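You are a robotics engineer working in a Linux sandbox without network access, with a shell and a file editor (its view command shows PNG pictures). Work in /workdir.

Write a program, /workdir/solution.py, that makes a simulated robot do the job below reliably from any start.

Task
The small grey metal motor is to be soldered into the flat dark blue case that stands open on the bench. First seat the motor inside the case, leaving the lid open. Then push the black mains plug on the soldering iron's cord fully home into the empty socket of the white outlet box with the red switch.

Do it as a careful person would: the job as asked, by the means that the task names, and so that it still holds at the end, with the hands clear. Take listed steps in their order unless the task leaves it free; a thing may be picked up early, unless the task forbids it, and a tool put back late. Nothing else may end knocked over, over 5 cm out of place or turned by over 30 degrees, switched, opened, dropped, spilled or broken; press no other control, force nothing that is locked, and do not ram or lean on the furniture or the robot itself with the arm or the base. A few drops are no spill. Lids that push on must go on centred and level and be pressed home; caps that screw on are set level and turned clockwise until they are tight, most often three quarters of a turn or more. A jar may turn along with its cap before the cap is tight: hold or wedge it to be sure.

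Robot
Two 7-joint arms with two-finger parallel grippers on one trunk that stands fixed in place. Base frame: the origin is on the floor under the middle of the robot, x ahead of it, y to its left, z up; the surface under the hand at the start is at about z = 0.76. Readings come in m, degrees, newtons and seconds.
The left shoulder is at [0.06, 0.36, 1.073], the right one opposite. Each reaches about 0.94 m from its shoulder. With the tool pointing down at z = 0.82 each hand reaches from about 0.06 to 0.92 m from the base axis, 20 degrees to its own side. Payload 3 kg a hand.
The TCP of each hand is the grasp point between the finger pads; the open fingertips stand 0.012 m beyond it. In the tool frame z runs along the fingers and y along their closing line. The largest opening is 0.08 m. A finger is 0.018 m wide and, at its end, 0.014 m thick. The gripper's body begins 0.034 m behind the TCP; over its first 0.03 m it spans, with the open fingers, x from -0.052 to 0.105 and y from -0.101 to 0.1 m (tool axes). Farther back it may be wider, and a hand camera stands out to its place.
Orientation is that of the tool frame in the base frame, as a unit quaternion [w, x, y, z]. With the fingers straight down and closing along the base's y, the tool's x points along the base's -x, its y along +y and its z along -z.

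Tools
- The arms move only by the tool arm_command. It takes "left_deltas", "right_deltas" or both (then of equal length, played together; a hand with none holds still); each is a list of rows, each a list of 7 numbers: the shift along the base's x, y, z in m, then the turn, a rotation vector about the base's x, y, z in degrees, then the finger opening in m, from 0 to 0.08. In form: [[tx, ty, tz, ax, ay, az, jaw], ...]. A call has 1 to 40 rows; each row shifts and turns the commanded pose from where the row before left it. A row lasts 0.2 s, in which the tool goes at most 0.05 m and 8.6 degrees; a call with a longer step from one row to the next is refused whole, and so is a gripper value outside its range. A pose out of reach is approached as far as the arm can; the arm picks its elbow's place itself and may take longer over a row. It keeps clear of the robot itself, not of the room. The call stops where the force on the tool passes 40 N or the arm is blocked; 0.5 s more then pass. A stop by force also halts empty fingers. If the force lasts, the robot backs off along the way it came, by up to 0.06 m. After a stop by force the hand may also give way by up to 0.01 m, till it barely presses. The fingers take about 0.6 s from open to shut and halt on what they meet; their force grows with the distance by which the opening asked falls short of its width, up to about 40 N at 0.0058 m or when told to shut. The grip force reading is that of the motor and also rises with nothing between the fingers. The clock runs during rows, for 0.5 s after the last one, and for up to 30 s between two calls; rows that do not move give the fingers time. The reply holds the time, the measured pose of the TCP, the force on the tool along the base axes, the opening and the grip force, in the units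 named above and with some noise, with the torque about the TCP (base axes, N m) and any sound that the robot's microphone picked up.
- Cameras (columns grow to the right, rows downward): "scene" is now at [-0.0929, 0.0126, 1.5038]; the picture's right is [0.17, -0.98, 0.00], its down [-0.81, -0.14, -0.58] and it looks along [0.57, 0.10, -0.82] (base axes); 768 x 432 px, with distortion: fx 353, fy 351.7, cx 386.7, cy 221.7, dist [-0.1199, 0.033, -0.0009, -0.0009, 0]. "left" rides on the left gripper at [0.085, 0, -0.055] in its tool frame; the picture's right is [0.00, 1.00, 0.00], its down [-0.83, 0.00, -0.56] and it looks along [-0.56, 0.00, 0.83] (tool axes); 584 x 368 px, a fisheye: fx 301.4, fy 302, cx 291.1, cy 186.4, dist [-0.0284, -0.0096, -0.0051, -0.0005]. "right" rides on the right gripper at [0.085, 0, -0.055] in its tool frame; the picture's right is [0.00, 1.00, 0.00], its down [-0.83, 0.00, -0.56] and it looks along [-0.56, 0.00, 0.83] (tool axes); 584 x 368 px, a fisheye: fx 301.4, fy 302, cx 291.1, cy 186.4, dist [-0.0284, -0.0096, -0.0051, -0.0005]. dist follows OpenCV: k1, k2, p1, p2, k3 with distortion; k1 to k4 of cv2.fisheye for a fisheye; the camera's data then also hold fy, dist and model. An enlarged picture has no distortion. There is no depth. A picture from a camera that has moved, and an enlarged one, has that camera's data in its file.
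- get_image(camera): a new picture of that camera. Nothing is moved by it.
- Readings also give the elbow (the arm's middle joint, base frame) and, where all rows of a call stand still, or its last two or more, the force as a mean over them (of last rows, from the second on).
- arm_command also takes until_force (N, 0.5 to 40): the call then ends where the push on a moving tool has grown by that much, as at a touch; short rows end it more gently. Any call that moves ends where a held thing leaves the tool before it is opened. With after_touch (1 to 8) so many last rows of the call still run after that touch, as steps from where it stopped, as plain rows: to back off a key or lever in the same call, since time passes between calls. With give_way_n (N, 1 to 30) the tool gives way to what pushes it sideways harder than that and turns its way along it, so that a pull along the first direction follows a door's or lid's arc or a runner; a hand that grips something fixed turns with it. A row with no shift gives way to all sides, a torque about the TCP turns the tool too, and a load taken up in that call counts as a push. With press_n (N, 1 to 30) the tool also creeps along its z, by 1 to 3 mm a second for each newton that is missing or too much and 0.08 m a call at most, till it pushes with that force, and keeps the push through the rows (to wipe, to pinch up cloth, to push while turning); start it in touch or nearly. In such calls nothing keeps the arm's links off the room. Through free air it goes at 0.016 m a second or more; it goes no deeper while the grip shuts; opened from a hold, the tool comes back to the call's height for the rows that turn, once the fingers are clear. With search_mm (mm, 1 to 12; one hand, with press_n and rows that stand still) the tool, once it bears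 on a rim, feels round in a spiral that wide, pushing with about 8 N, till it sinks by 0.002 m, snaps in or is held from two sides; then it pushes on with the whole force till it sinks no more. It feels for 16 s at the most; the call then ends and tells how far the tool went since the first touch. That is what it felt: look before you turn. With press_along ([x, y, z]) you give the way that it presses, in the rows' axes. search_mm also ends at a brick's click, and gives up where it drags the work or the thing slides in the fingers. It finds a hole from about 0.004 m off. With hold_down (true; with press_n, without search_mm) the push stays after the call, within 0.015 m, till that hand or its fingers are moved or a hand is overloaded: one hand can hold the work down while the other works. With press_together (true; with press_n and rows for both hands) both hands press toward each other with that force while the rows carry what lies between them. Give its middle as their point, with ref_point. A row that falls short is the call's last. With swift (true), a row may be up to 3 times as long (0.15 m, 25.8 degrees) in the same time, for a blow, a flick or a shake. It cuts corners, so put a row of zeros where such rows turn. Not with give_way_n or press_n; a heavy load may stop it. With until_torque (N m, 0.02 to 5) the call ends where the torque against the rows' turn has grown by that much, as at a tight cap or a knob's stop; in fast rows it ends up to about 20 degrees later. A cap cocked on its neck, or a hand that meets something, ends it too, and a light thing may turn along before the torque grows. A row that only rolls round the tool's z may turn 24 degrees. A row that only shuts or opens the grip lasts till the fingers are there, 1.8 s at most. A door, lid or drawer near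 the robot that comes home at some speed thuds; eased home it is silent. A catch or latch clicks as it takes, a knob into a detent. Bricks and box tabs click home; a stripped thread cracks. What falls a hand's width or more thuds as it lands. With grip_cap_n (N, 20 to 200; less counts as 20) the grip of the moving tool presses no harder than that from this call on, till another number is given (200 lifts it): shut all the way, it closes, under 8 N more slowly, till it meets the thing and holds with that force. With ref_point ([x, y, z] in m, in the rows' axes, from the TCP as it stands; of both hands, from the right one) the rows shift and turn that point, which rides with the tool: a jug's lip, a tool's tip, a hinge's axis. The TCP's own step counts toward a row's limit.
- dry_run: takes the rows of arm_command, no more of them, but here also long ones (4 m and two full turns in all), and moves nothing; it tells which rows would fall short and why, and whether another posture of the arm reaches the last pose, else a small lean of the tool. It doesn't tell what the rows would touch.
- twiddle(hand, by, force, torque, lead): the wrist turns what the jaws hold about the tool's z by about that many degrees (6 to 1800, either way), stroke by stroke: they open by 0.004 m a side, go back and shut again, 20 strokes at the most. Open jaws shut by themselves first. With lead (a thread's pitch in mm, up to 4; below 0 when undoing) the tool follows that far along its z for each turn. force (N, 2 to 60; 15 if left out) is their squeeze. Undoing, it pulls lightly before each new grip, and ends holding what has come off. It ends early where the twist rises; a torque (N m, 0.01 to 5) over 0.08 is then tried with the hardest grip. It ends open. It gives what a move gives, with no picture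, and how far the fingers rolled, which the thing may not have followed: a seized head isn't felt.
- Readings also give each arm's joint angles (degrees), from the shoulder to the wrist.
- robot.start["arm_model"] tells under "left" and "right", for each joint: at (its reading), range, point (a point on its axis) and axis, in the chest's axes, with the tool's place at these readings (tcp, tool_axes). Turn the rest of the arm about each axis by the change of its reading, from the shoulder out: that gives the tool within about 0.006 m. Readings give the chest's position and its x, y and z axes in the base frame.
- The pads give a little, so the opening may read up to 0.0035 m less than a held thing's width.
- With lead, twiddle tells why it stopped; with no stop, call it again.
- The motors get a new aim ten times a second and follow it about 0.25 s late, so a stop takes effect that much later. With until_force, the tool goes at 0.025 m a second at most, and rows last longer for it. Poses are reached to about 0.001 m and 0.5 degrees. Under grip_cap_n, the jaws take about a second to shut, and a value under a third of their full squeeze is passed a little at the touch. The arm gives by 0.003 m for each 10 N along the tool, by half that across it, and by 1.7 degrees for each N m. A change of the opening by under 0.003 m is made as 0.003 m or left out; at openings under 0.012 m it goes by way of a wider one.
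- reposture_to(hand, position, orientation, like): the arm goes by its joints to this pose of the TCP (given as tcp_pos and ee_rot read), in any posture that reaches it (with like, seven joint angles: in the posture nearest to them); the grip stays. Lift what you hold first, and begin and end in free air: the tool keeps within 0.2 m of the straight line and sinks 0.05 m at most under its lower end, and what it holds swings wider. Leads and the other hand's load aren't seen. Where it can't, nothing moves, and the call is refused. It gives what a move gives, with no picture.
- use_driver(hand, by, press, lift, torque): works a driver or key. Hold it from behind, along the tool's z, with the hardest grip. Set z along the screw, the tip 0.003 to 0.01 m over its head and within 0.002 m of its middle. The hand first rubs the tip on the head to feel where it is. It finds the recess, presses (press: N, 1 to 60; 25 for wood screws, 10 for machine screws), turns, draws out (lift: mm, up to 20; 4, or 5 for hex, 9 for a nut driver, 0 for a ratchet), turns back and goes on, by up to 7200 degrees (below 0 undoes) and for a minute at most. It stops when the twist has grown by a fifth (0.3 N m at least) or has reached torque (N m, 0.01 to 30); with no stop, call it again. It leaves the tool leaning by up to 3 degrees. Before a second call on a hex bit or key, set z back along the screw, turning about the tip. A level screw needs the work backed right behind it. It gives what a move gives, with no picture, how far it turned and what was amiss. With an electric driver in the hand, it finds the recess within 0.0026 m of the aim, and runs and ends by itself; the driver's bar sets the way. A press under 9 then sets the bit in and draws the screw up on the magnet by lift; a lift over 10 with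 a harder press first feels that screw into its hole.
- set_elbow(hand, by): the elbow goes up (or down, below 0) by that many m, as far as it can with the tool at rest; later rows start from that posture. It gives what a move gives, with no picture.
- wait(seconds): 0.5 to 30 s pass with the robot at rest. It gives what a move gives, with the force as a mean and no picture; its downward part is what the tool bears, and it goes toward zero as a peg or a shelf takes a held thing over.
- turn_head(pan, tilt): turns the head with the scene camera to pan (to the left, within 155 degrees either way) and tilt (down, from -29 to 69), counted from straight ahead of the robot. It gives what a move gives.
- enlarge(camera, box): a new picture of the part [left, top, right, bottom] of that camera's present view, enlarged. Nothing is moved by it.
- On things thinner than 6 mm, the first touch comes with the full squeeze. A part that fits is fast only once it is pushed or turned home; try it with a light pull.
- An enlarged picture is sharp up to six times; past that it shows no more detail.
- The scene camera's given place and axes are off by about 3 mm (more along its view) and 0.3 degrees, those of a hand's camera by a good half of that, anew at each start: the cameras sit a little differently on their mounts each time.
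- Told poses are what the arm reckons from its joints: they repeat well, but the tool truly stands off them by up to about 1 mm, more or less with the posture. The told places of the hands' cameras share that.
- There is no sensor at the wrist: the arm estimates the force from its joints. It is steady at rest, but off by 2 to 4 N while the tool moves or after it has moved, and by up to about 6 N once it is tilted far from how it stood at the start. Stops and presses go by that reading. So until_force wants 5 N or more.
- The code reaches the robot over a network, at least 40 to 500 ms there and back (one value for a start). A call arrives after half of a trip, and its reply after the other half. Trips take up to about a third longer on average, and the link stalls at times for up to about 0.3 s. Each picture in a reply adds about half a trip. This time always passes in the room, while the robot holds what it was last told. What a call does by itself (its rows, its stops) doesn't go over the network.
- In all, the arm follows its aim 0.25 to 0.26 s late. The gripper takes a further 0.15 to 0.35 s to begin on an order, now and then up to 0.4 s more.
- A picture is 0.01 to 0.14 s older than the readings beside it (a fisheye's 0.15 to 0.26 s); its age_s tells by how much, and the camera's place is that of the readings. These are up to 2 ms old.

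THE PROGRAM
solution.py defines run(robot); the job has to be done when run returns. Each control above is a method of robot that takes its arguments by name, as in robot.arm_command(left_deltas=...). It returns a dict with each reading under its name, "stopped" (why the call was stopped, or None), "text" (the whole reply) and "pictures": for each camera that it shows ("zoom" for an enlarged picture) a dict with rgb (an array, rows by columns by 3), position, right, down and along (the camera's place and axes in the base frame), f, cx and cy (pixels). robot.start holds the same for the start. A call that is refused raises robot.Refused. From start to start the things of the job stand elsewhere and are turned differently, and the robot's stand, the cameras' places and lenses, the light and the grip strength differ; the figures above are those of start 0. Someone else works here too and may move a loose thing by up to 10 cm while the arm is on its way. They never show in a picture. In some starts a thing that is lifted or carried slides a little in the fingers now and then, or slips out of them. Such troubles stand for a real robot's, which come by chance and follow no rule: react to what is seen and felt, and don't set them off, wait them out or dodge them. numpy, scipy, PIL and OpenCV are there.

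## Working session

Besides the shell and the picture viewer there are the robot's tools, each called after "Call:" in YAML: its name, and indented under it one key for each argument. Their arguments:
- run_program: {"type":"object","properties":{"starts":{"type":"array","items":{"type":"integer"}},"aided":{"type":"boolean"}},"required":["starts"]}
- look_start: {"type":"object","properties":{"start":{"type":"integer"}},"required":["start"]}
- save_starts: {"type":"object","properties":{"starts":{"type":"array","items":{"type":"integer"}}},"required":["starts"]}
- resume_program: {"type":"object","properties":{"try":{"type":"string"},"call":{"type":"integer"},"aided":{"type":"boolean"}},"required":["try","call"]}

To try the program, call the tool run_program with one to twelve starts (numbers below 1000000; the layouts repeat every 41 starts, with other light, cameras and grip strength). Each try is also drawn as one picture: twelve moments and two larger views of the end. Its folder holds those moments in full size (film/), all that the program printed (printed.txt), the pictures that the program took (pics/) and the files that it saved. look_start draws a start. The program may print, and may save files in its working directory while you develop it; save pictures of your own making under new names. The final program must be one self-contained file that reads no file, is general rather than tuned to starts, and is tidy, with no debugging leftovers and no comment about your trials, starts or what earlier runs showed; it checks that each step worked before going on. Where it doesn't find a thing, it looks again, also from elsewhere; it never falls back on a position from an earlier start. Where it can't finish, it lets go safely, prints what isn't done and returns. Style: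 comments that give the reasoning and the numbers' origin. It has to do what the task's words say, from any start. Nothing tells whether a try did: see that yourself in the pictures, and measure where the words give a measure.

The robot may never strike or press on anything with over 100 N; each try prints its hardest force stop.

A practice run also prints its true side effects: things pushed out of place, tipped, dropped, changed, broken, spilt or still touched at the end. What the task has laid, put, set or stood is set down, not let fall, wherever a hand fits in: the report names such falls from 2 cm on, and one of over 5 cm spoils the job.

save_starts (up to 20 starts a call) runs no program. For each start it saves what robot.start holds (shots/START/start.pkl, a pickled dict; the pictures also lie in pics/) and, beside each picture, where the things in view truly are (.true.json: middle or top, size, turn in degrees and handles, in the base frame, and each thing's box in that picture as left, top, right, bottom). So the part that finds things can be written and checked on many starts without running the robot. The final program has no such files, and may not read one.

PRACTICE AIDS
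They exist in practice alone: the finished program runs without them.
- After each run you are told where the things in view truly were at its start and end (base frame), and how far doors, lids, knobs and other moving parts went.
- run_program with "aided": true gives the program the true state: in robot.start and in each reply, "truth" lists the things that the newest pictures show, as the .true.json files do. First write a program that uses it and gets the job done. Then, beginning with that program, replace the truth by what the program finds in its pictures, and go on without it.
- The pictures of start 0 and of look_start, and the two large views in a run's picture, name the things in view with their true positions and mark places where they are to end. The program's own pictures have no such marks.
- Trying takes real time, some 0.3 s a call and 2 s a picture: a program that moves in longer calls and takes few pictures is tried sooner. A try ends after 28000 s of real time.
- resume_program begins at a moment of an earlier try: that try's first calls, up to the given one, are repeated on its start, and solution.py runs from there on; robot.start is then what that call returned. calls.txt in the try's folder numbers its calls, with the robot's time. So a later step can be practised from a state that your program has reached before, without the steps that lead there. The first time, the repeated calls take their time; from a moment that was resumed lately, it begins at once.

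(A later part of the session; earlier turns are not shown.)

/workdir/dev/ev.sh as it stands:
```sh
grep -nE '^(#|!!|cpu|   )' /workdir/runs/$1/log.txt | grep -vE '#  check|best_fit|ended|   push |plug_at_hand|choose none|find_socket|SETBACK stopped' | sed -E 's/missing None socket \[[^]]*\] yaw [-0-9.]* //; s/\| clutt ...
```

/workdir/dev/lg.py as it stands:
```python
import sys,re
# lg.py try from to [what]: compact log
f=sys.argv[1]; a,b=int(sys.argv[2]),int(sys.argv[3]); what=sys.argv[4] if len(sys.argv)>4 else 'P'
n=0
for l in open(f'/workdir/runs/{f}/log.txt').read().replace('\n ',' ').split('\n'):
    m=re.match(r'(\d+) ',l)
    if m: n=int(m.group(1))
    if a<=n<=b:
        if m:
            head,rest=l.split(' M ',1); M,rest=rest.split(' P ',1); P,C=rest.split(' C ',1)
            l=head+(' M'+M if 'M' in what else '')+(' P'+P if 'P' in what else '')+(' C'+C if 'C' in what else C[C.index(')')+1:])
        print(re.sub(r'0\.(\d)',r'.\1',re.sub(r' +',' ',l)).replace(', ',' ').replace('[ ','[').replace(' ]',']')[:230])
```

Call:
run_program:
  starts: [21,27,64,65,58,55,56,69]
  aided: true

```text
start 21: the program ran to its end; ended at 477 s after 313 calls; force stops 0; side effects: none; picture: runs/024_start21/film.png
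truly, at the start (base frame, m): small motor middle [0.698, 0.089, 0.771], turned 115.0 degrees; flat bit case middle [0.694, -0.017, 0.768], turned -146.0 degrees; soldering iron plug middle [0.654, 0.091, 0.781], turned -17.0 degrees; socket middle [0.885, 0.04, 0.79], turned -90.0 degrees; blue bottle cap middle [0.75, -0.295, 0.871], turned -90.0 degrees; soldering iron cord middle [0.595, 0.283, 0.764]; large screwdriver middle [0.71, 0.335, 0.771], turned -15.0 degrees; white solvent dish middle [0.59, -0.29, 0.777], turned -90.0 degrees; alcohol bottle middle [0.75, -0.295, 0.818], turned -90.0 degrees; steel parts dish middle [0.67, -0.18, 0.77], turned -90.0 degrees; nipper handle middle [0.715, 0.34, 0.778], turned to 29.8 degrees (shut 0.0, open 30.0); small screwdriver middle [0.733, 0.292, 0.767], turned -18.0 degrees; wire nippers middle [0.708, 0.387, 0.767], turned 5.0 degrees; spliced stiff wire middle [0.772, -0.194, 0.763], turned -82.0 degrees; bit case lid middle [0.73, 0.008, 0.816], turned to 95.0 degrees (shut 0.0, open 95.0); test lamp middle [0.84, -0.145, 0.784], turned -85.0 degrees
truly, at the end (base frame, m): small motor middle [0.688, 0.084, 0.771], turned 103.0 degrees; flat bit case middle [0.694, -0.017, 0.768], turned -146.0 degrees; soldering iron plug middle [0.635, 0.108, 0.778], turned -6.0 degrees; socket middle [0.885, 0.04, 0.79], turned -90.0 degrees; blue bottle cap middle [0.75, -0.295, 0.871], turned -90.0 degrees; soldering iron cord middle [0.595, 0.284, 0.764]; steel parts dish middle [0.67, -0.18, 0.77], turned -90.0 degrees; large screwdriver middle [0.71, 0.335, 0.771], turned -15.0 degrees; white solvent dish middle [0.59, -0.29, 0.777], turned -90.0 degrees; nipper handle middle [0.715, 0.34, 0.778], turned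 to 29.8 degrees (shut 0.0, open 30.0); alcohol bottle middle [0.75, -0.295, 0.818], turned -90.0 degrees; small screwdriver middle [0.733, 0.292, 0.767], turned -18.0 degrees; bit case lid middle [0.73, 0.008, 0.816], turned to 95.0 degrees (shut 0.0, open 95.0); wire nippers middle [0.708, 0.387, 0.767], turned 5.0 degrees; spliced stiff wire middle [0.772, -0.194, 0.763], turned -82.0 degrees; red test probe middle [0.77, 0.368, 0.77], turned -137.0 degrees
truly, parts that move: nipper handle turns from 0 (shut) to 30 (open) degrees: 29.8 at the start, 29.8 to 29.8 on the way, 29.8 at the end; bit case lid turns from 0 (shut) to 95 (open) degrees: 95 at the start, 95 to 95 on the way, 95 at the end; tweezer leaf turns from 0 (shut) to 3 (open) degrees: 3.2 at the start, 3.2 to 3.2 on the way, 3.2 at the end; iron temperature wheel turns from -125 (shut) to 125 (open) degrees: 25 at the start, 25 to 25 on the way, 25 at the end; bench outlet switch turns from -12 (shut) to 12 (open) degrees: -12 at the start, -12 to -12 on the way, -12 at the end
Setback: stopped in row 5 (left hand): the held thing left the tool; the commanded pose is now the measured one
Setback: the fingers met something above the motor
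Setback: the fingers met something above the motor
Setback: the fingers met something above the motor
Setback: the fingers met something above the motor
Setback: the fingers met something above the motor
Setback: the fingers met something above the motor
Setback: the fingers met something above the motor
Setback: the fingers met something above the motor
Setback: the fingers met something above the motor
Not done, as last seen: the motor isn't seated in the case; the plug isn't home in the socket

start 27: the program ran to its end; ended at 228 s after 136 calls; force stops 0; side effects: none; picture: runs/024_start27/film.png
truly, at the start (base frame, m): small motor middle [0.402, 0.047, 0.77], turned -174.0 degrees; flat bit case middle [0.61, 0.112, 0.768], turned -133.0 degrees; soldering iron plug middle [0.662, -0.005, 0.781], turned 121.0 degrees; socket middle [0.885, 0.04, 0.79], turned -90.0 degrees; blue bottle cap middle [0.75, -0.295, 0.871], turned -90.0 degrees; bit case lid middle [0.64, 0.144, 0.816], turned to 95.0 degrees (shut 0.0, open 95.0); steel parts dish middle [0.67, -0.18, 0.77], turned -90.0 degrees; alcohol bottle middle [0.75, -0.295, 0.818], turned -90.0 degrees; spliced stiff wire middle [0.772, -0.194, 0.763], turned -82.0 degrees; soldering iron cord middle [0.609, 0.283, 0.765]; test lamp middle [0.84, -0.145, 0.784], turned -85.0 degrees; white solvent dish middle [0.59, -0.29, 0.777], turned -90.0 degrees; large screwdriver middle [0.71, 0.335, 0.771], turned -15.0 degrees; bench outlet switch middle [0.886, -0.026, 0.796], turned to -12.0 degrees (shut -12.0, open 12.0); nipper handle middle [0.715, 0.34, 0.778], turned to 29.8 degrees (shut 0.0, open 30.0); small screwdriver middle [0.733, 0.292, 0.767], turned -18.0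 degrees
truly, at the end (base frame, m): small motor middle [0.602, 0.111, 0.775], turned -158.0 degrees; flat bit case middle [0.61, 0.112, 0.768], turned -133.0 degrees; soldering iron plug middle [0.885, 0.04, 0.804], turned -90.0 degrees; socket middle [0.885, 0.04, 0.79], turned -90.0 degrees; blue bottle cap middle [0.75, -0.295, 0.871], turned -90.0 degrees; bit case lid middle [0.64, 0.144, 0.816], turned to 95.0 degrees (shut 0.0, open 95.0); soldering iron cord middle [0.629, 0.25, 0.771]; steel parts dish middle [0.67, -0.18, 0.77], turned -90.0 degrees; large screwdriver middle [0.71, 0.335, 0.771], turned -15.0 degrees; white solvent dish middle [0.59, -0.29, 0.777], turned -90.0 degrees; nipper handle middle [0.715, 0.34, 0.778], turned to 29.8 degrees (shut 0.0, open 30.0); alcohol bottle middle [0.75, -0.295, 0.818], turned -90.0 degrees; small screwdriver middle [0.733, 0.292, 0.767], turned -18.0 degrees; wire nippers middle [0.708, 0.387, 0.767], turned 5.0 degrees; spliced stiff wire middle [0.772, -0.194, 0.763], turned -82.0 degrees; red test probe middle [0.77, 0.369, 0.77], turned -137.0 degrees
truly, parts that move: bit case lid turns from 0 (shut) to 95 (open) degrees: 95 at the start, 95 to 95 on the way, 95 at the end; bench outlet switch turns from -12 (shut) to 12 (open) degrees: -12 at the start, -12 to -12 on the way, -12 at the end; nipper handle turns from 0 (shut) to 30 (open) degrees: 29.8 at the start, 29.8 to 29.8 on the way, 29.8 at the end; iron temperature wheel turns from -125 (shut) to 125 (open) degrees: 25 at the start, 25 to 25 on the way, 25 at the end; stand solder reel turns from -720 (shut) to 720 (open) degrees: 0 at the start, 0 to 0 on the way, 0 at the end; salvage drawer slides from 0 (shut) to 105 (open) mm: 0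 at the start, 0 to 0 on the way, 0 at the end; cells drawer slides from 0 (shut) to 105 (open) mm: 0 at the start, 0 to 0 on the way, 0 at the end; resistors drawer slides from 0 (shut) to 105 (open) mm: 0 at the start, 0 to 0 on the way, 0 at the end
pushed 0.804 True; Done.

start 64: the program ran to its end; ended at 207 s after 149 calls; force stops 0; side effects: none; picture: runs/024_start64/film.png
truly, at the start (base frame, m): small motor middle [0.658, 0.058, 0.77], turned -28.0 degrees; flat bit case middle [0.799, 0.051, 0.768], turned 66.0 degrees; soldering iron plug middle [0.672, 0.144, 0.781], turned -66.0 degrees; socket middle [0.935, 0.09, 0.79], turned -90.0 degrees; blue bottle cap middle [0.8, -0.245, 0.871], turned -90.0 degrees; soldering iron cord middle [0.628, 0.331, 0.765]; white solvent dish middle [0.64, -0.24, 0.777], turned -90.0 degrees; alcohol bottle middle [0.8, -0.245, 0.818], turned -90.0 degrees; large screwdriver middle [0.76, 0.385, 0.771], turned -15.0 degrees; steel parts dish middle [0.72, -0.13, 0.77], turned -90.0 degrees; spliced stiff wire middle [0.822, -0.144, 0.763], turned -82.0 degrees; small screwdriver middle [0.783, 0.342, 0.767], turned -18.0 degrees; nipper handle middle [0.766, 0.39, 0.778], turned to 29.8 degrees (shut 0.0, open 30.0); bit case lid middle [0.781, 0.011, 0.816], turned to 95.0 degrees (shut 0.0, open 95.0); wire nippers middle [0.758, 0.437, 0.767], turned 5.0 degrees; test lamp middle [0.89, -0.095, 0.784], turned -85.0 degrees
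truly, at the end (base frame, m): small motor middle [0.785, 0.048, 0.775], turned -88.0 degrees; flat bit case middle [0.799, 0.051, 0.768], turned 66.0 degrees; soldering iron plug middle [0.935, 0.09, 0.804], turned -90.0 degrees; socket middle [0.935, 0.09, 0.79], turned -90.0 degrees; blue bottle cap middle [0.8, -0.245, 0.871], turned -90.0 degrees; soldering iron cord middle [0.68, 0.321, 0.767]; steel parts dish middle [0.72, -0.13, 0.77], turned -90.0 degrees; large screwdriver middle [0.76, 0.385, 0.771], turned -15.0 degrees; bit case lid middle [0.781, 0.011, 0.816], turned to 95.0 degrees (shut 0.0, open 95.0); white solvent dish middle [0.64, -0.24, 0.777], turned -90.0 degrees; alcohol bottle middle [0.8, -0.245, 0.818], turned -90.0 degrees; nipper handle middle [0.766, 0.39, 0.778], turned to 29.8 degrees (shut 0.0, open 30.0); small screwdriver middle [0.783, 0.342, 0.767], turned -18.0 degrees; spliced stiff wire middle [0.822, -0.144, 0.763], turned -82.0 degrees; wire nippers middle [0.758, 0.437, 0.767], turned 5.0 degrees; red test probe middle [0.82, 0.418, 0.77], turned -137.0 degrees
truly, parts that move: nipper handle turns from 0 (shut) to 30 (open) degrees: 29.8 at the start, 29.8 to 29.8 on the way, 29.8 at the end; bit case lid turns from 0 (shut) to 95 (open) degrees: 95 at the start, 95 to 95 on the way, 95 at the end; iron temperature wheel turns from -125 (shut) to 125 (open) degrees: 25 at the start, 25 to 25 on the way, 25 at the end; bench outlet switch turns from -12 (shut) to 12 (open) degrees: -12 at the start, -12 to -12 on the way, -12 at the end; tweezer leaf turns from 0 (shut) to 3 (open) degrees: 3.2 at the start, 3.2 to 3.2 on the way, 3.2 at the end; stand solder reel turns from -720 (shut) to 720 (open) degrees: 0 at the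 start, 0 to 0 on the way, 0 at the end; salvage drawer slides from 0 (shut) to 105 (open) mm: 0 at the start, 0 to 0 on the way, 0 at the end; sleeves drawer slides from 0 (shut) to 105 (open) mm: 0 at the start, 0 to 0 on the way, 0 at the end
Setback: the motor isn't where it was
pushed 0.804 True; Done.

start 65: the program ran to its end; ended at 198 s after 139 calls; force stops 0; side effects: none; picture: runs/024_start65/film.png
truly, at the start (base frame, m): small motor middle [0.326, 0.134, 0.77], turned 131.0 degrees; flat bit case middle [0.662, 0.207, 0.768], turned -31.0 degrees; soldering iron plug middle [0.682, 0.103, 0.781], turned 94.0 degrees; socket middle [0.935, 0.09, 0.79], turned -90.0 degrees; bit case lid middle [0.624, 0.23, 0.816], turned to 95.0 degrees (shut 0.0, open 95.0); large screwdriver middle [0.76, 0.385, 0.771], turned -15.0 degrees; soldering iron cord middle [0.688, 0.379, 0.769]; white solvent dish middle [0.64, -0.24, 0.777], turned -90.0 degrees; nipper handle middle [0.765, 0.39, 0.778], turned to 29.8 degrees (shut 0.0, open 30.0); wire nippers middle [0.758, 0.437, 0.767], turned 5.0 degrees; steel parts dish middle [0.72, -0.13, 0.77], turned -90.0 degrees; blue bottle cap middle [0.8, -0.245, 0.871], turned -90.0 degrees; small screwdriver middle [0.783, 0.342, 0.767], turned -18.0 degrees; black meter lead middle [0.723, 0.581, 0.763]; alcohol bottle middle [0.8, -0.245, 0.818], turned -90.0 degrees; red test probe middle [0.82, 0.419, 0.77], turned -137.0 degrees
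truly, at the end (base frame, m): small motor middle [0.66, 0.208, 0.775], turned 149.0 degrees; flat bit case middle [0.662, 0.207, 0.768], turned -31.0 degrees; soldering iron plug middle [0.935, 0.09, 0.804], turned -90.0 degrees; socket middle [0.935, 0.09, 0.79], turned -90.0 degrees; bit case lid middle [0.624, 0.23, 0.816], turned to 95.0 degrees (shut 0.0, open 95.0); blue bottle cap middle [0.8, -0.245, 0.871], turned -90.0 degrees; soldering iron cord middle [0.736, 0.319, 0.772]; steel parts dish middle [0.72, -0.13, 0.77], turned -90.0 degrees; large screwdriver middle [0.76, 0.385, 0.771], turned -15.0 degrees; white solvent dish middle [0.64, -0.24, 0.777], turned -90.0 degrees; nipper handle middle [0.766, 0.39, 0.778], turned to 29.8 degrees (shut 0.0, open 30.0); alcohol bottle middle [0.8, -0.245, 0.818], turned -90.0 degrees; small screwdriver middle [0.783, 0.342, 0.767], turned -18.0 degrees; spliced stiff wire middle [0.822, -0.144, 0.763], turned -82.0 degrees; wire nippers middle [0.758, 0.437, 0.767], turned 6.0 degrees; red test probe middle [0.82, 0.419, 0.77], turned -138.0 degrees
truly, parts that move: bit case lid turns from 0 (shut) to 95 (open) degrees: 95 at the start, 95 to 95 on the way, 95 at the end; nipper handle turns from 0 (shut) to 30 (open) degrees: 29.8 at the start, 29.8 to 29.8 on the way, 29.8 at the end; tweezer leaf turns from 0 (shut) to 3 (open) degrees: 3.2 at the start, 3.2 to 3.2 on the way, 3.2 at the end; bench outlet switch turns from -12 (shut) to 12 (open) degrees: -12 at the start, -12 to -12 on the way, -12 at the end; stand solder reel turns from -720 (shut) to 720 (open) degrees: 0 at the start, 0 to 0 on the way, 0 at the end; salvage drawer slides from 0 (shut) to 105 (open) mm: 0 at the start, 0 to 0 on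 the way, 0 at the end; sleeves drawer slides from 0 (shut) to 105 (open) mm: 0 at the start, 0 to 0 on the way, 0 at the end; cells drawer slides from 0 (shut) to 105 (open) mm: 0 at the start, 0 to 0 on the way, 0 at the end
pushed 0.804 True; Done.

start 58: the program ran to its end; ended at 160 s after 115 calls; force stops 0; side effects: none; picture: runs/024_start58/film.png
truly, at the start (base frame, m): small motor middle [0.415, 0.155, 0.77], turned -146.0 degrees; flat bit case middle [0.742, -0.155, 0.768], turned 167.0 degrees; soldering iron plug middle [0.616, -0.067, 0.781], turned 108.0 degrees; socket middle [0.935, -0.11, 0.79], turned -90.0 degrees; soldering iron cord middle [0.642, 0.14, 0.765]; white solvent dish middle [0.64, -0.44, 0.777], turned -90.0 degrees; large screwdriver middle [0.76, 0.185, 0.771], turned -15.0 degrees; steel parts dish middle [0.72, -0.33, 0.77], turned -90.0 degrees; bit case lid middle [0.785, -0.165, 0.816], turned to 95.0 degrees (shut 0.0, open 95.0); blue bottle cap middle [0.8, -0.445, 0.871], turned -90.0 degrees; nipper handle middle [0.765, 0.19, 0.778], turned to 29.8 degrees (shut 0.0, open 30.0); small screwdriver middle [0.783, 0.142, 0.767], turned -18.0 degrees; wire nippers middle [0.758, 0.237, 0.767], turned 5.0 degrees; alcohol bottle middle [0.8, -0.445, 0.818], turned -90.0 degrees; spliced stiff wire middle [0.822, -0.344, 0.763], turned -82.0 degrees; red test probe middle [0.82, 0.218, 0.77], turned -137.0 degrees
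truly, at the end (base frame, m): small motor middle [0.727, -0.156, 0.775], turned 167.0 degrees; flat bit case middle [0.742, -0.155, 0.768], turned 167.0 degrees; soldering iron plug middle [0.935, -0.11, 0.804], turned -90.0 degrees; socket middle [0.935, -0.11, 0.79], turned -90.0 degrees; blue bottle cap middle [0.8, -0.445, 0.871], turned -90.0 degrees; soldering iron cord middle [0.674, 0.137, 0.768]; steel parts dish middle [0.72, -0.33, 0.77], turned -90.0 degrees; large screwdriver middle [0.76, 0.185, 0.771], turned -15.0 degrees; white solvent dish middle [0.64, -0.44, 0.777], turned -90.0 degrees; nipper handle middle [0.765, 0.19, 0.778], turned to 29.8 degrees (shut 0.0, open 30.0); alcohol bottle middle [0.8, -0.445, 0.818], turned -90.0 degrees; bit case lid middle [0.785, -0.165, 0.816], turned to 95.0 degrees (shut 0.0, open 95.0); small screwdriver middle [0.783, 0.142, 0.767], turned -18.0 degrees; wire nippers middle [0.758, 0.237, 0.767], turned 5.0 degrees; spliced stiff wire middle [0.822, -0.344, 0.763], turned -82.0 degrees; red test probe middle [0.82, 0.218, 0.77], turned -137.0 degrees
truly, parts that move: bit case lid turns from 0 (shut) to 95 (open) degrees: 95 at the start, 95 to 95 on the way, 95 at the end; nipper handle turns from 0 (shut) to 30 (open) degrees: 29.8 at the start, 29.8 to 29.8 on the way, 29.8 at the end; bench outlet switch turns from -12 (shut) to 12 (open) degrees: -12 at the start, -12 to -12 on the way, -12 at the end; tweezer leaf turns from 0 (shut) to 3 (open) degrees: 3.2 at the start, 3.2 to 3.2 on the way, 3.2 at the end; stand solder reel turns from -720 (shut) to 720 (open) degrees: 0 at the start, 0 to 0 on the way, 0 at the end; parts box lid turns from 0 (shut) to 110 (open) degrees: 91 at the start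, 91 to 91 on the way, 91 at the end
pushed 0.804 True; Done.

start 55: the program ran to its end; ended at 383 s after 207 calls; force stops 0; side effects: none; picture: runs/024_start55/film.png
truly, at the start (base frame, m): small motor middle [0.374, 0.117, 0.77], turned -155.0 degrees; flat bit case middle [0.675, -0.202, 0.768], turned -128.0 degrees; soldering iron plug middle [0.688, -0.067, 0.781], turned 179.0 degrees; socket middle [0.885, -0.16, 0.79], turned -90.0 degrees; blue bottle cap middle [0.75, -0.495, 0.871], turned -90.0 degrees; steel parts dish middle [0.67, -0.38, 0.77], turned -90.0 degrees; bit case lid middle [0.702, -0.168, 0.816], turned to 95.0 degrees (shut 0.0, open 95.0); white solvent dish middle [0.59, -0.49, 0.777], turned -90.0 degrees; large screwdriver middle [0.71, 0.135, 0.771], turned -15.0 degrees; alcohol bottle middle [0.75, -0.495, 0.818], turned -90.0 degrees; spliced stiff wire middle [0.772, -0.394, 0.763], turned -82.0 degrees; soldering iron cord middle [0.601, 0.102, 0.764]; nipper handle middle [0.715, 0.14, 0.778], turned to 29.8 degrees (shut 0.0, open 30.0); wire nippers middle [0.708, 0.187, 0.767], turned 5.0 degrees; test lamp middle [0.84, -0.345, 0.784], turned -85.0 degrees; small screwdriver middle [0.733, 0.092, 0.767], turned -18.0 degrees
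truly, at the end (base frame, m): small motor middle [0.676, -0.202, 0.775], turned 51.0 degrees; flat bit case middle [0.675, -0.202, 0.768], turned -128.0 degrees; soldering iron plug middle [0.885, -0.16, 0.804], turned -90.0 degrees; socket middle [0.885, -0.16, 0.79], turned -90.0 degrees; blue bottle cap middle [0.75, -0.495, 0.871], turned -90.0 degrees; soldering iron cord middle [0.642, 0.079, 0.766]; steel parts dish middle [0.67, -0.38, 0.77], turned -90.0 degrees; large screwdriver middle [0.71, 0.135, 0.771], turned -15.0 degrees; white solvent dish middle [0.59, -0.49, 0.777], turned -90.0 degrees; nipper handle middle [0.715, 0.14, 0.778], turned to 29.8 degrees (shut 0.0, open 30.0); alcohol bottle middle [0.75, -0.495, 0.818], turned -90.0 degrees; small screwdriver middle [0.733, 0.092, 0.767], turned -18.0 degrees; bit case lid middle [0.702, -0.168, 0.816], turned to 95.0 degrees (shut 0.0, open 95.0); wire nippers middle [0.708, 0.187, 0.767], turned 5.0 degrees; spliced stiff wire middle [0.772, -0.394, 0.763], turned -82.0 degrees; red test probe middle [0.77, 0.168, 0.77], turned -137.0 degrees
truly, parts that move: bit case lid turns from 0 (shut) to 95 (open) degrees: 95 at the start, 95 to 95 on the way, 95 at the end; nipper handle turns from 0 (shut) to 30 (open) degrees: 29.8 at the start, 29.8 to 29.8 on the way, 29.8 at the end; bench outlet switch turns from -12 (shut) to 12 (open) degrees: -12 at the start, -12 to -12 on the way, -12 at the end; iron temperature wheel turns from -125 (shut) to 125 (open) degrees: 25 at the start, 25 to 25 on the way, 25 at the end; tweezer leaf turns from 0 (shut) to 3 (open) degrees: 3.2 at the start, 3.2 to 3.2 on the way, 3.2 at the end; stand solder reel turns from -720 (shut) to 720 (open) degrees: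 0 at the start, 0 to 0 on the way, 0 at the end; parts box lid turns from 0 (shut) to 110 (open) degrees: 91 at the start, 91 to 91 on the way, 91 at the end
Setback: the motor isn't where it was
Setback: stopped in row 11 (right hand): the held thing left the tool; the commanded pose is now the measured one
Setback: stopped in row 4 (right hand): the held thing left the tool; the commanded pose is now the measured one
pushed 0.804 True; Done.

start 56: the program ran to its end; ended at 780 s after 625 calls; force stops 0; side effects: none; picture: runs/024_start56/film.png
truly, at the start (base frame, m): small motor middle [0.348, 0.189, 0.77], turned -104.0 degrees; flat bit case middle [0.645, -0.104, 0.768], turned -119.0 degrees; soldering iron plug middle [0.718, 0.007, 0.781], turned 126.0 degrees; socket middle [0.885, -0.06, 0.79], turned -90.0 degrees; blue bottle cap middle [0.75, -0.395, 0.871], turned -90.0 degrees; large screwdriver middle [0.71, 0.235, 0.771], turned -15.0 degrees; nipper handle middle [0.715, 0.24, 0.778], turned to 29.8 degrees (shut 0.0, open 30.0); white solvent dish middle [0.59, -0.39, 0.777], turned -90.0 degrees; steel parts dish middle [0.67, -0.28, 0.77], turned -90.0 degrees; soldering iron cord middle [0.613, 0.194, 0.764]; wire nippers middle [0.708, 0.287, 0.767], turned 5.0 degrees; small screwdriver middle [0.733, 0.192, 0.767], turned -18.0 degrees; alcohol bottle middle [0.75, -0.395, 0.818], turned -90.0 degrees; red test probe middle [0.77, 0.268, 0.77], turned -137.0 degrees; bit case lid middle [0.666, -0.066, 0.816], turned to 95.0 degrees (shut 0.0, open 95.0); black test probe middle [0.759, 0.339, 0.766], turned 10.0 degrees
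truly, at the end (base frame, m): small motor middle [0.643, -0.113, 0.775], turned -119.0 degrees; flat bit case middle [0.645, -0.104, 0.768], turned -119.0 degrees; soldering iron plug middle [0.469, -0.154, 0.777], turned -95.0 degrees; socket middle [0.885, -0.06, 0.79], turned -90.0 degrees; blue bottle cap middle [0.75, -0.395, 0.871], turned -90.0 degrees; steel parts dish middle [0.67, -0.28, 0.77], turned -90.0 degrees; large screwdriver middle [0.71, 0.235, 0.771], turned -15.0 degrees; white solvent dish middle [0.59, -0.39, 0.777], turned -90.0 degrees; soldering iron cord middle [0.488, 0.139, 0.771]; nipper handle middle [0.715, 0.24, 0.778], turned to 29.8 degrees (shut 0.0, open 30.0); alcohol bottle middle [0.75, -0.395, 0.818], turned -90.0 degrees; small screwdriver middle [0.733, 0.192, 0.767], turned -18.0 degrees; bit case lid middle [0.666, -0.066, 0.816], turned to 95.0 degrees (shut 0.0, open 95.0); spliced stiff wire middle [0.772, -0.294, 0.763], turned -82.0 degrees; wire nippers middle [0.708, 0.287, 0.767], turned 5.0 degrees; red test probe middle [0.77, 0.268, 0.77], turned -137.0 degrees
truly, parts that move: nipper handle turns from 0 (shut) to 30 (open) degrees: 29.8 at the start, 29.8 to 29.8 on the way, 29.8 at the end; bit case lid turns from 0 (shut) to 95 (open) degrees: 95 at the start, 95 to 95 on the way, 95 at the end; iron temperature wheel turns from -125 (shut) to 125 (open) degrees: 25 at the start, 25 to 25 on the way, 25 at the end; bench outlet switch turns from -12 (shut) to 12 (open) degrees: -12 at the start, -12 to -12 on the way, -12 at the end; tweezer leaf turns from 0 (shut) to 3 (open) degrees: 3.2 at the start, 3.2 to 3.2 on the way, 3.2 at the end; stand solder reel turns from -720 (shut) to 720 (open) degrees: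 0 at the start, 0 to 0 on the way, 0 at the end
Setback: stopped in row 10 (left hand): the held thing left the tool; the commanded pose is now the measured one
Setback: stopped in row 6 (left hand): the held thing left the tool; the commanded pose is now the measured one
Setback: found no way to take the plug
Setback: found no way to take the plug
Setback: the plug isn't where it was
Setback: found no way to take the plug
Setback: found no way to take the plug
Setback: the plug isn't where it was
Setback: found no way to take the plug
Setback: the plug isn't where it was
Setback: found no way to take the plug
Setback: the plug isn't where it was
Setback: the plug isn't where it was
Setback: the fingers didn't close on the plug as they should
Setback: found no way to take the plug
Not done, as last seen: the plug isn't home in the socket

start 69: the program ran to its end; ended at 417 s after 365 calls; force stops 0; side effects: big screwdriver was pushed out of place; nippers was pushed out of place; picture: runs/024_start69/film.png
truly, at the start (base frame, m): small motor middle [0.363, 0.173, 0.77], turned 79.0 degrees; flat bit case middle [0.542, -0.175, 0.768], turned -160.0 degrees; soldering iron plug middle [0.619, 0.047, 0.781], turned -164.0 degrees; socket middle [0.885, -0.06, 0.79], turned -90.0 degrees; bit case lid middle [0.583, -0.16, 0.816], turned to 95.0 degrees (shut 0.0, open 95.0); soldering iron cord middle [0.583, 0.201, 0.764]; large screwdriver middle [0.71, 0.235, 0.771], turned -15.0 degrees; blue bottle cap middle [0.75, -0.395, 0.871], turned -90.0 degrees; steel parts dish middle [0.67, -0.28, 0.77], turned -90.0 degrees; nipper handle middle [0.715, 0.24, 0.778], turned to 29.8 degrees (shut 0.0, open 30.0); small screwdriver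 middle [0.733, 0.192, 0.767], turned -18.0 degrees; white solvent dish middle [0.59, -0.39, 0.777], turned -90.0 degrees; wire nippers middle [0.708, 0.287, 0.767], turned 5.0 degrees; alcohol bottle middle [0.75, -0.395, 0.818], turned -90.0 degrees; spliced stiff wire middle [0.772, -0.294, 0.763], turned -82.0 degrees; red test probe middle [0.77, 0.268, 0.77], turned -137.0 degrees
truly, at the end (base frame, m): small motor middle [0.234, 0.156, 0.771], turned 55.0 degrees; flat bit case middle [0.542, -0.175, 0.768], turned -160.0 degrees; soldering iron plug middle [0.619, 0.047, 0.781], turned -164.0 degrees; socket middle [0.885, -0.06, 0.79], turned -90.0 degrees; blue bottle cap middle [0.75, -0.395, 0.871], turned -90.0 degrees; bit case lid middle [0.583, -0.16, 0.816], turned to 95.0 degrees (shut 0.0, open 95.0); soldering iron cord middle [0.583, 0.201, 0.764]; steel parts dish middle [0.67, -0.28, 0.77], turned -90.0 degrees; white solvent dish middle [0.59, -0.39, 0.777], turned -90.0 degrees; alcohol bottle middle [0.75, -0.395, 0.818], turned -90.0 degrees; small screwdriver middle [0.733, 0.191, 0.767], turned -21.0 degrees; nipper handle middle [0.681, 0.301, 0.772], turned to 29.8 degrees (shut 0.0, open 30.0); spliced stiff wire middle [0.772, -0.294, 0.763], turned -82.0 degrees; wire nippers middle [0.727, 0.317, 0.775], turned -76.0 degrees; large screwdriver middle [0.717, 0.285, 0.776], turned -63.0 degrees; old toothbrush middle [0.788, 0.247, 0.767], turned -36.0 degrees
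truly, parts that move: bit case lid turns from 0 (shut) to 95 (open) degrees: 95 at the start, 95 to 95 on the way, 95 at the end; nipper handle turns from 0 (shut) to 30 (open) degrees: 29.8 at the start, 29.8 to 29.8 on the way, 29.8 at the end; iron temperature wheel turns from -125 (shut) to 125 (open) degrees: 25 at the start, 25 to 25 on the way, 25 at the end; bench outlet switch turns from -12 (shut) to 12 (open) degrees: -12 at the start, -12 to -12 on the way, -12 at the end; tweezer leaf turns from 0 (shut) to 3 (open) degrees: 3.2 at the start, 3.2 to 3.2 on the way, 3.2 at the end; parts box lid turns from 0 (shut) to 110 (open) degrees: 91 at the start, 91 to 91 on the way, 91 at the end
Setback: the motor isn't where it was
Setback: stopped in row 6 (right hand): the held thing left the tool; the commanded pose is now the measured one
Setback: the fingers didn't close on the motor as they should
Setback: the motor isn't where it was
Setback: the motor isn't where it was
Setback: the motor isn't where it was
Setback: the motor isn't where it was
Setback: the fingers didn't close on the motor as they should
Setback: the motor isn't where it was
Setback: the motor isn't where it was
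Not done, as last seen: the motor isn't seated in the case; the plug isn't home in the socket
```

```bash
cd /workdir && grep -E '^#|^!!' runs/024_start69/log.txt | grep -vE 'ended|case|best_fit plug' | sed -E 's/socket \[[^]]*\] yaw [-0-9.]* //; s/\| P .*//; s/np.float64//g' | cut -c1-150 | head -60; python3 dev/lg.py 024_start69 55 85 M | grep -v '^#' | cut -c1-130
```

```text
# find_0.2s
# best_fit motor at [0.359, 0.169, 0.771] match 0.87 seen 0.214 n3 err [-2.9, -0.3, 0.5] yaw -0.2 tilt -1/0 0.5s
# survey missing None | M [-2.9, -0.3, 0.5] yaw -0.2 tilt -1/0 
# choose left 0.50 0.04 [259. -20.] [200. -20.] aside None 0.7s
#  check motor match 0.99 seen 0.096 shift 6.6 known-err [-2.9, -0.3, 0.5] yaw -0.2 tilt -1/0
# best_fit motor at [0.363, 0.168, 0.771] match 0.90 seen 0.306 n4 err [0.6, -0.8, 0.7] yaw -0.8 tilt -1/0 0.1s
# choose left 0.38 0.04 [258. -20.] [200. -20.] aside None 0.6s
#  check motor match 0.18 seen 0.088 shift 2.5 known-err [92.6, -37.8, -0.3] yaw -159.8 tilt -1/147
# confirm ['left', 'motor'] SETBACK the motor isn't where it was
# seat_motor [] SETBACK the motor isn't where it was
# best_fit motor at [0.355, 0.169, 0.773] match 0.05 seen 0.182 n3 err [83.8, -41.5, 6.2] yaw 73.0 tilt 89/147 0.4s
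# best_fit motor at [0.269, 0.213, 0.771] match 0.91 seen 0.204 n3 err [-3.8, -0.1, -0.2] yaw -1.2 tilt 1/147 0.4s
# survey missing None | M [-3.8, -0.1, -0.2] yaw -1.2 tilt 1/147 
# choose right 0.67 0.04 [-123.  -20.] [-160.  -20.] aside None 0.8s
#  check motor match 0.91 seen 0.102 shift 4.9 known-err [-3.8, -0.1, -0.2] yaw -1.2 tilt 1/147
# best_fit motor at [0.273, 0.213, 0.771] match 0.91 seen 0.306 n4 err [-0.7, -0.2, 0.3] yaw -1.0 tilt 2/147 0.1s
# choose right 0.55 0.04 [-123.  -20.] [-160.  -20.] aside None 0.5s
#  check motor match 0.90 seen 0.086 shift 2.3 known-err [-0.7, -0.2, 0.3] yaw -1.0 tilt 2/147
!! 68 arm_command ['stopped in row 6 (right hand): the held thing left the tool; the commanded pose is now the measured one']
# seat_motor [] SETBACK stopped in row 6 (right hand): the held thing left the tool; the commanded pose is now the measured one
# best_fit motor at [0.847, 0.207, 0.771] match 0.51 seen 0.200 n3 err [609.2, 53.1, -0.2] yaw 91.1 tilt 0/42 0.4s
# best_fit motor at [0.786, 0.258, 0.77] match 0.34 seen 0.312 n3 err [548.6, 104.6, -0.9] yaw 86.8 tilt 0/42 0.4s
# best_fit motor at [0.745, 0.283, 0.772] match 0.38 seen 0.210 n3 err [514.2, 125.5, 0.4] yaw -80.9 tilt -4/42 0.4s
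# best_fit motor at [0.889, 0.113, 0.774] match 0.36 seen 0.192 n3 err [654.9, -43.5, 7.2] yaw -141.0 tilt 84/42 0.4s
# survey missing None | M [609.2, 53.1, -0.2] yaw 91.1 tilt 0/42 
# choose left 1.74 0.04 [146. -10.] [200. -20.] aside None 0.6s
#  check motor match 0.60 seen 0.102 shift 6.7 known-err [609.2, 53.1, -0.2] yaw 91.1 tilt 0/42
# best_fit motor at [0.846, 0.206, 0.771] match 0.44 seen 0.302 n4 err [615.7, 47.7, 0.4] yaw -90.0 tilt 3/42 0.1s
# choose left 1.51 0.04 [145. -10.] [200. -20.] aside None 0.6s
#  check motor match 0.72 seen 0.092 shift 3.3 known-err [615.7, 47.7, 0.4] yaw -90.0 tilt 3/42
# seat_motor [] SETBACK the fingers didn't close on the motor as they should
# best_fit motor at [0.851, 0.203, 0.77] match 0.59 seen 0.198 n3 err [613.1, 49.2, -0.7] yaw 94.1 tilt 1/42 0.3s
# survey missing None | M [613.1, 49.2, -0.7] yaw 94.1 tilt 1/42 
# choose left 1.83 0.04 [-31.  30.] [-5. 30.] aside None 0.7s
#  check motor match 0.39 seen 0.108 shift 2.5 known-err [613.1, 49.2, -0.7] yaw 94.1 tilt 1/42
# look_closely ['left', 'motor'] SETBACK the motor isn't where it was
# seat_motor [] SETBACK the motor isn't where it was
# best_fit motor at [0.849, 0.202, 0.77] match 0.58 seen 0.202 n3 err [618.4, 44.0, -0.4] yaw -93.1 tilt 2/42 0.4s
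# best_fit motor at [0.783, 0.244, 0.772] match 0.35 seen 0.290 n3 err [552.7, 87.9, 0.5] yaw -64.2 tilt -13/42 0.4s
# best_fit motor at [0.733, 0.277, 0.772] match 0.43 seen 0.208 n3 err [496.8, 124.0, 1.7] yaw 75.6 tilt 6/42 0.4s
# best_fit motor at [0.848, 0.202, 0.771] match 0.56 seen 0.202 n3 err [617.3, 43.5, -0.3] yaw -91.9 tilt 1/42 0.4s
# best_fit motor at [0.672, 0.338, 0.771] match 0.32 seen 0.204 n3 err [434.2, 183.1, 0.5] yaw 115.2 tilt 1/42 0.4s
# survey missing None | M [618.4, 44.0, -0.4] yaw -93.1 tilt 2/42 
# choose left 1.15 0.04 [142. -20.] [200. -20.] aside None 0.7s
#  check motor match 0.61 seen 0.100 shift 3.8 known-err [618.4, 44.0, -0.4] yaw -93.1 tilt 2/42
# best_fit motor at [0.85, 0.202, 0.771] match 0.48 seen 0.298 n4 err [612.1, 48.2, -0.3] yaw 93.9 tilt 1/42 0.1s
# choose left 1.46 0.04 [-31.  30.] [20. 30.] aside None 0.6s
#  check motor match 0.41 seen 0.108 shift 3.7 known-err [612.1, 48.2, -0.3] yaw 93.9 tilt 1/42
# look_closely ['left', 'motor'] SETBACK the motor isn't where it was
# seat_motor [] SETBACK the motor isn't where it was
# best_fit motor at [0.849, 0.203, 0.771] match 0.58 seen 0.202 n3 err [617.9, 44.1, -0.3] yaw -92.7 tilt 2/42 0.4s
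# best_fit motor at [0.783, 0.245, 0.772] match 0.34 seen 0.290 n3 err [552.7, 88.0, 0.4] yaw -64.3 tilt -12/42 0.4s
# best_fit motor at [0.734, 0.284, 0.771] match 0.39 seen 0.198 n3 err [500.1, 123.6, -0.1] yaw -136.7 tilt 3/42 0.4s
# best_fit motor at [0.715, 0.31, 0.771] match 0.37 seen 0.182 n3 err [483.6, 157.8, -0.3] yaw 2.6 tilt -4/42 0.4s
# best_fit motor at [0.85, 0.203, 0.77] match 0.60 seen 0.200 n3 err [612.9, 49.5, -0.6] yaw 94.8 tilt 2/42 0.4s
# survey missing None | M [612.9, 49.5, -0.6] yaw 94.8 tilt 2/42 
# choose left 1.38 0.04 [-30.  30.] [20. 30.] aside None 0.7s
#  check motor match 0.39 seen 0.108 shift 2.6 known-err [612.9, 49.5, -0.6] yaw 94.8 tilt 2/42
# look_closely ['left', 'motor'] SETBACK the motor isn't where it was
# seat_motor [] SETBACK the motor isn't where it was
55 69.5 r [.3606 -.5603 1.0801] [-115.2 -2.2 .2] [.8 -.3 -2.3] .08 M([.271 .21 .771] -122.0 147) 95.0 
57 73.3 l [.3597 .5597 1.0813] [115.1 -19.8 -.3] [.1 1.3 2.1] .08 M([.271 .21 .771] -122.0 147) 95.0 
59 8.9 r [.2664 .2091 .9111] [-1.233e+02 -1.970e+01 1.000e-01] [.6 -.2 -.9] .08 M([.271 .21 .771] -122.0 147) 95.0 
63 84.6 r [.2708 .2102 .8649] [-122.8 -2.1 -.3] [.8 .5 -.9] .04 M([.271 .21 .771] -122.0 147) 95.0 
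64 86.2 r [.2702 .2097 .8052] [-1.228e+02 -2.020e+01 1.000e-01] [-.3 .1 -.4] .04 M([.271 .21 .771] -122.0 147) 95.0 
66 88.1 r [.2702 .21 .7755] [-1.234e+02 -2.010e+01 1.000e-01] [-.9 .8 -.8] .04 M([.271 .21 .771] -122.0 147) 95.0 
67 89.2 r [.2703 .2099 .7754] [-1.234e+02 -2.010e+01 1.000e-01] [-.7 .6 -.6] .0197 M([.271 .21 .77] -123.0 147) 95.0 
68 91.2 r [.2701 .2089 .8651] [-1.228e+02 -1.960e+01 1.000e-01] [-1.3 1.3 -2.1] .0 M([.234 .156 .771] 55.0 42) 95.0 stopped in row
!! 68 arm_command ['stopped in row 6 (right hand): the held thing left the tool; the commanded pose is now the measured one']
69 92.3 r [.2701 .209 .8651] [-1.228e+02 -1.960e+01 1.000e-01] [-1.3 1.4 -1.9] .0 M([.234 .156 .771] 55.0 42) 95.0 
70 93.5 r [.2701 .209 .8651] [-1.228e+02 -1.960e+01 1.000e-01] [-1.1 1.5 -1.9] .013 M([.234 .156 .771] 55.0 42) 95.0 
71 95.5 r [.2696 .2086 .9549] [-1.228e+02 -1.960e+01 1.000e-01] [-1.2 -.7 -2.7] .013 M([.234 .156 .771] 55.0 42) 95.0 
73 10.8 r [.6055 -.2698 1.0496] [-90. .1 -.2] [-.5 -1.4 -.9] .08 M([.234 .156 .771] 55.0 42) 95.0 
75 104.6 l [.6052 .1511 1.0493] [9.1 -0. 0.] [.7 -.1 .5] .08 M([.234 .156 .771] 55.0 42) 95.0 
```

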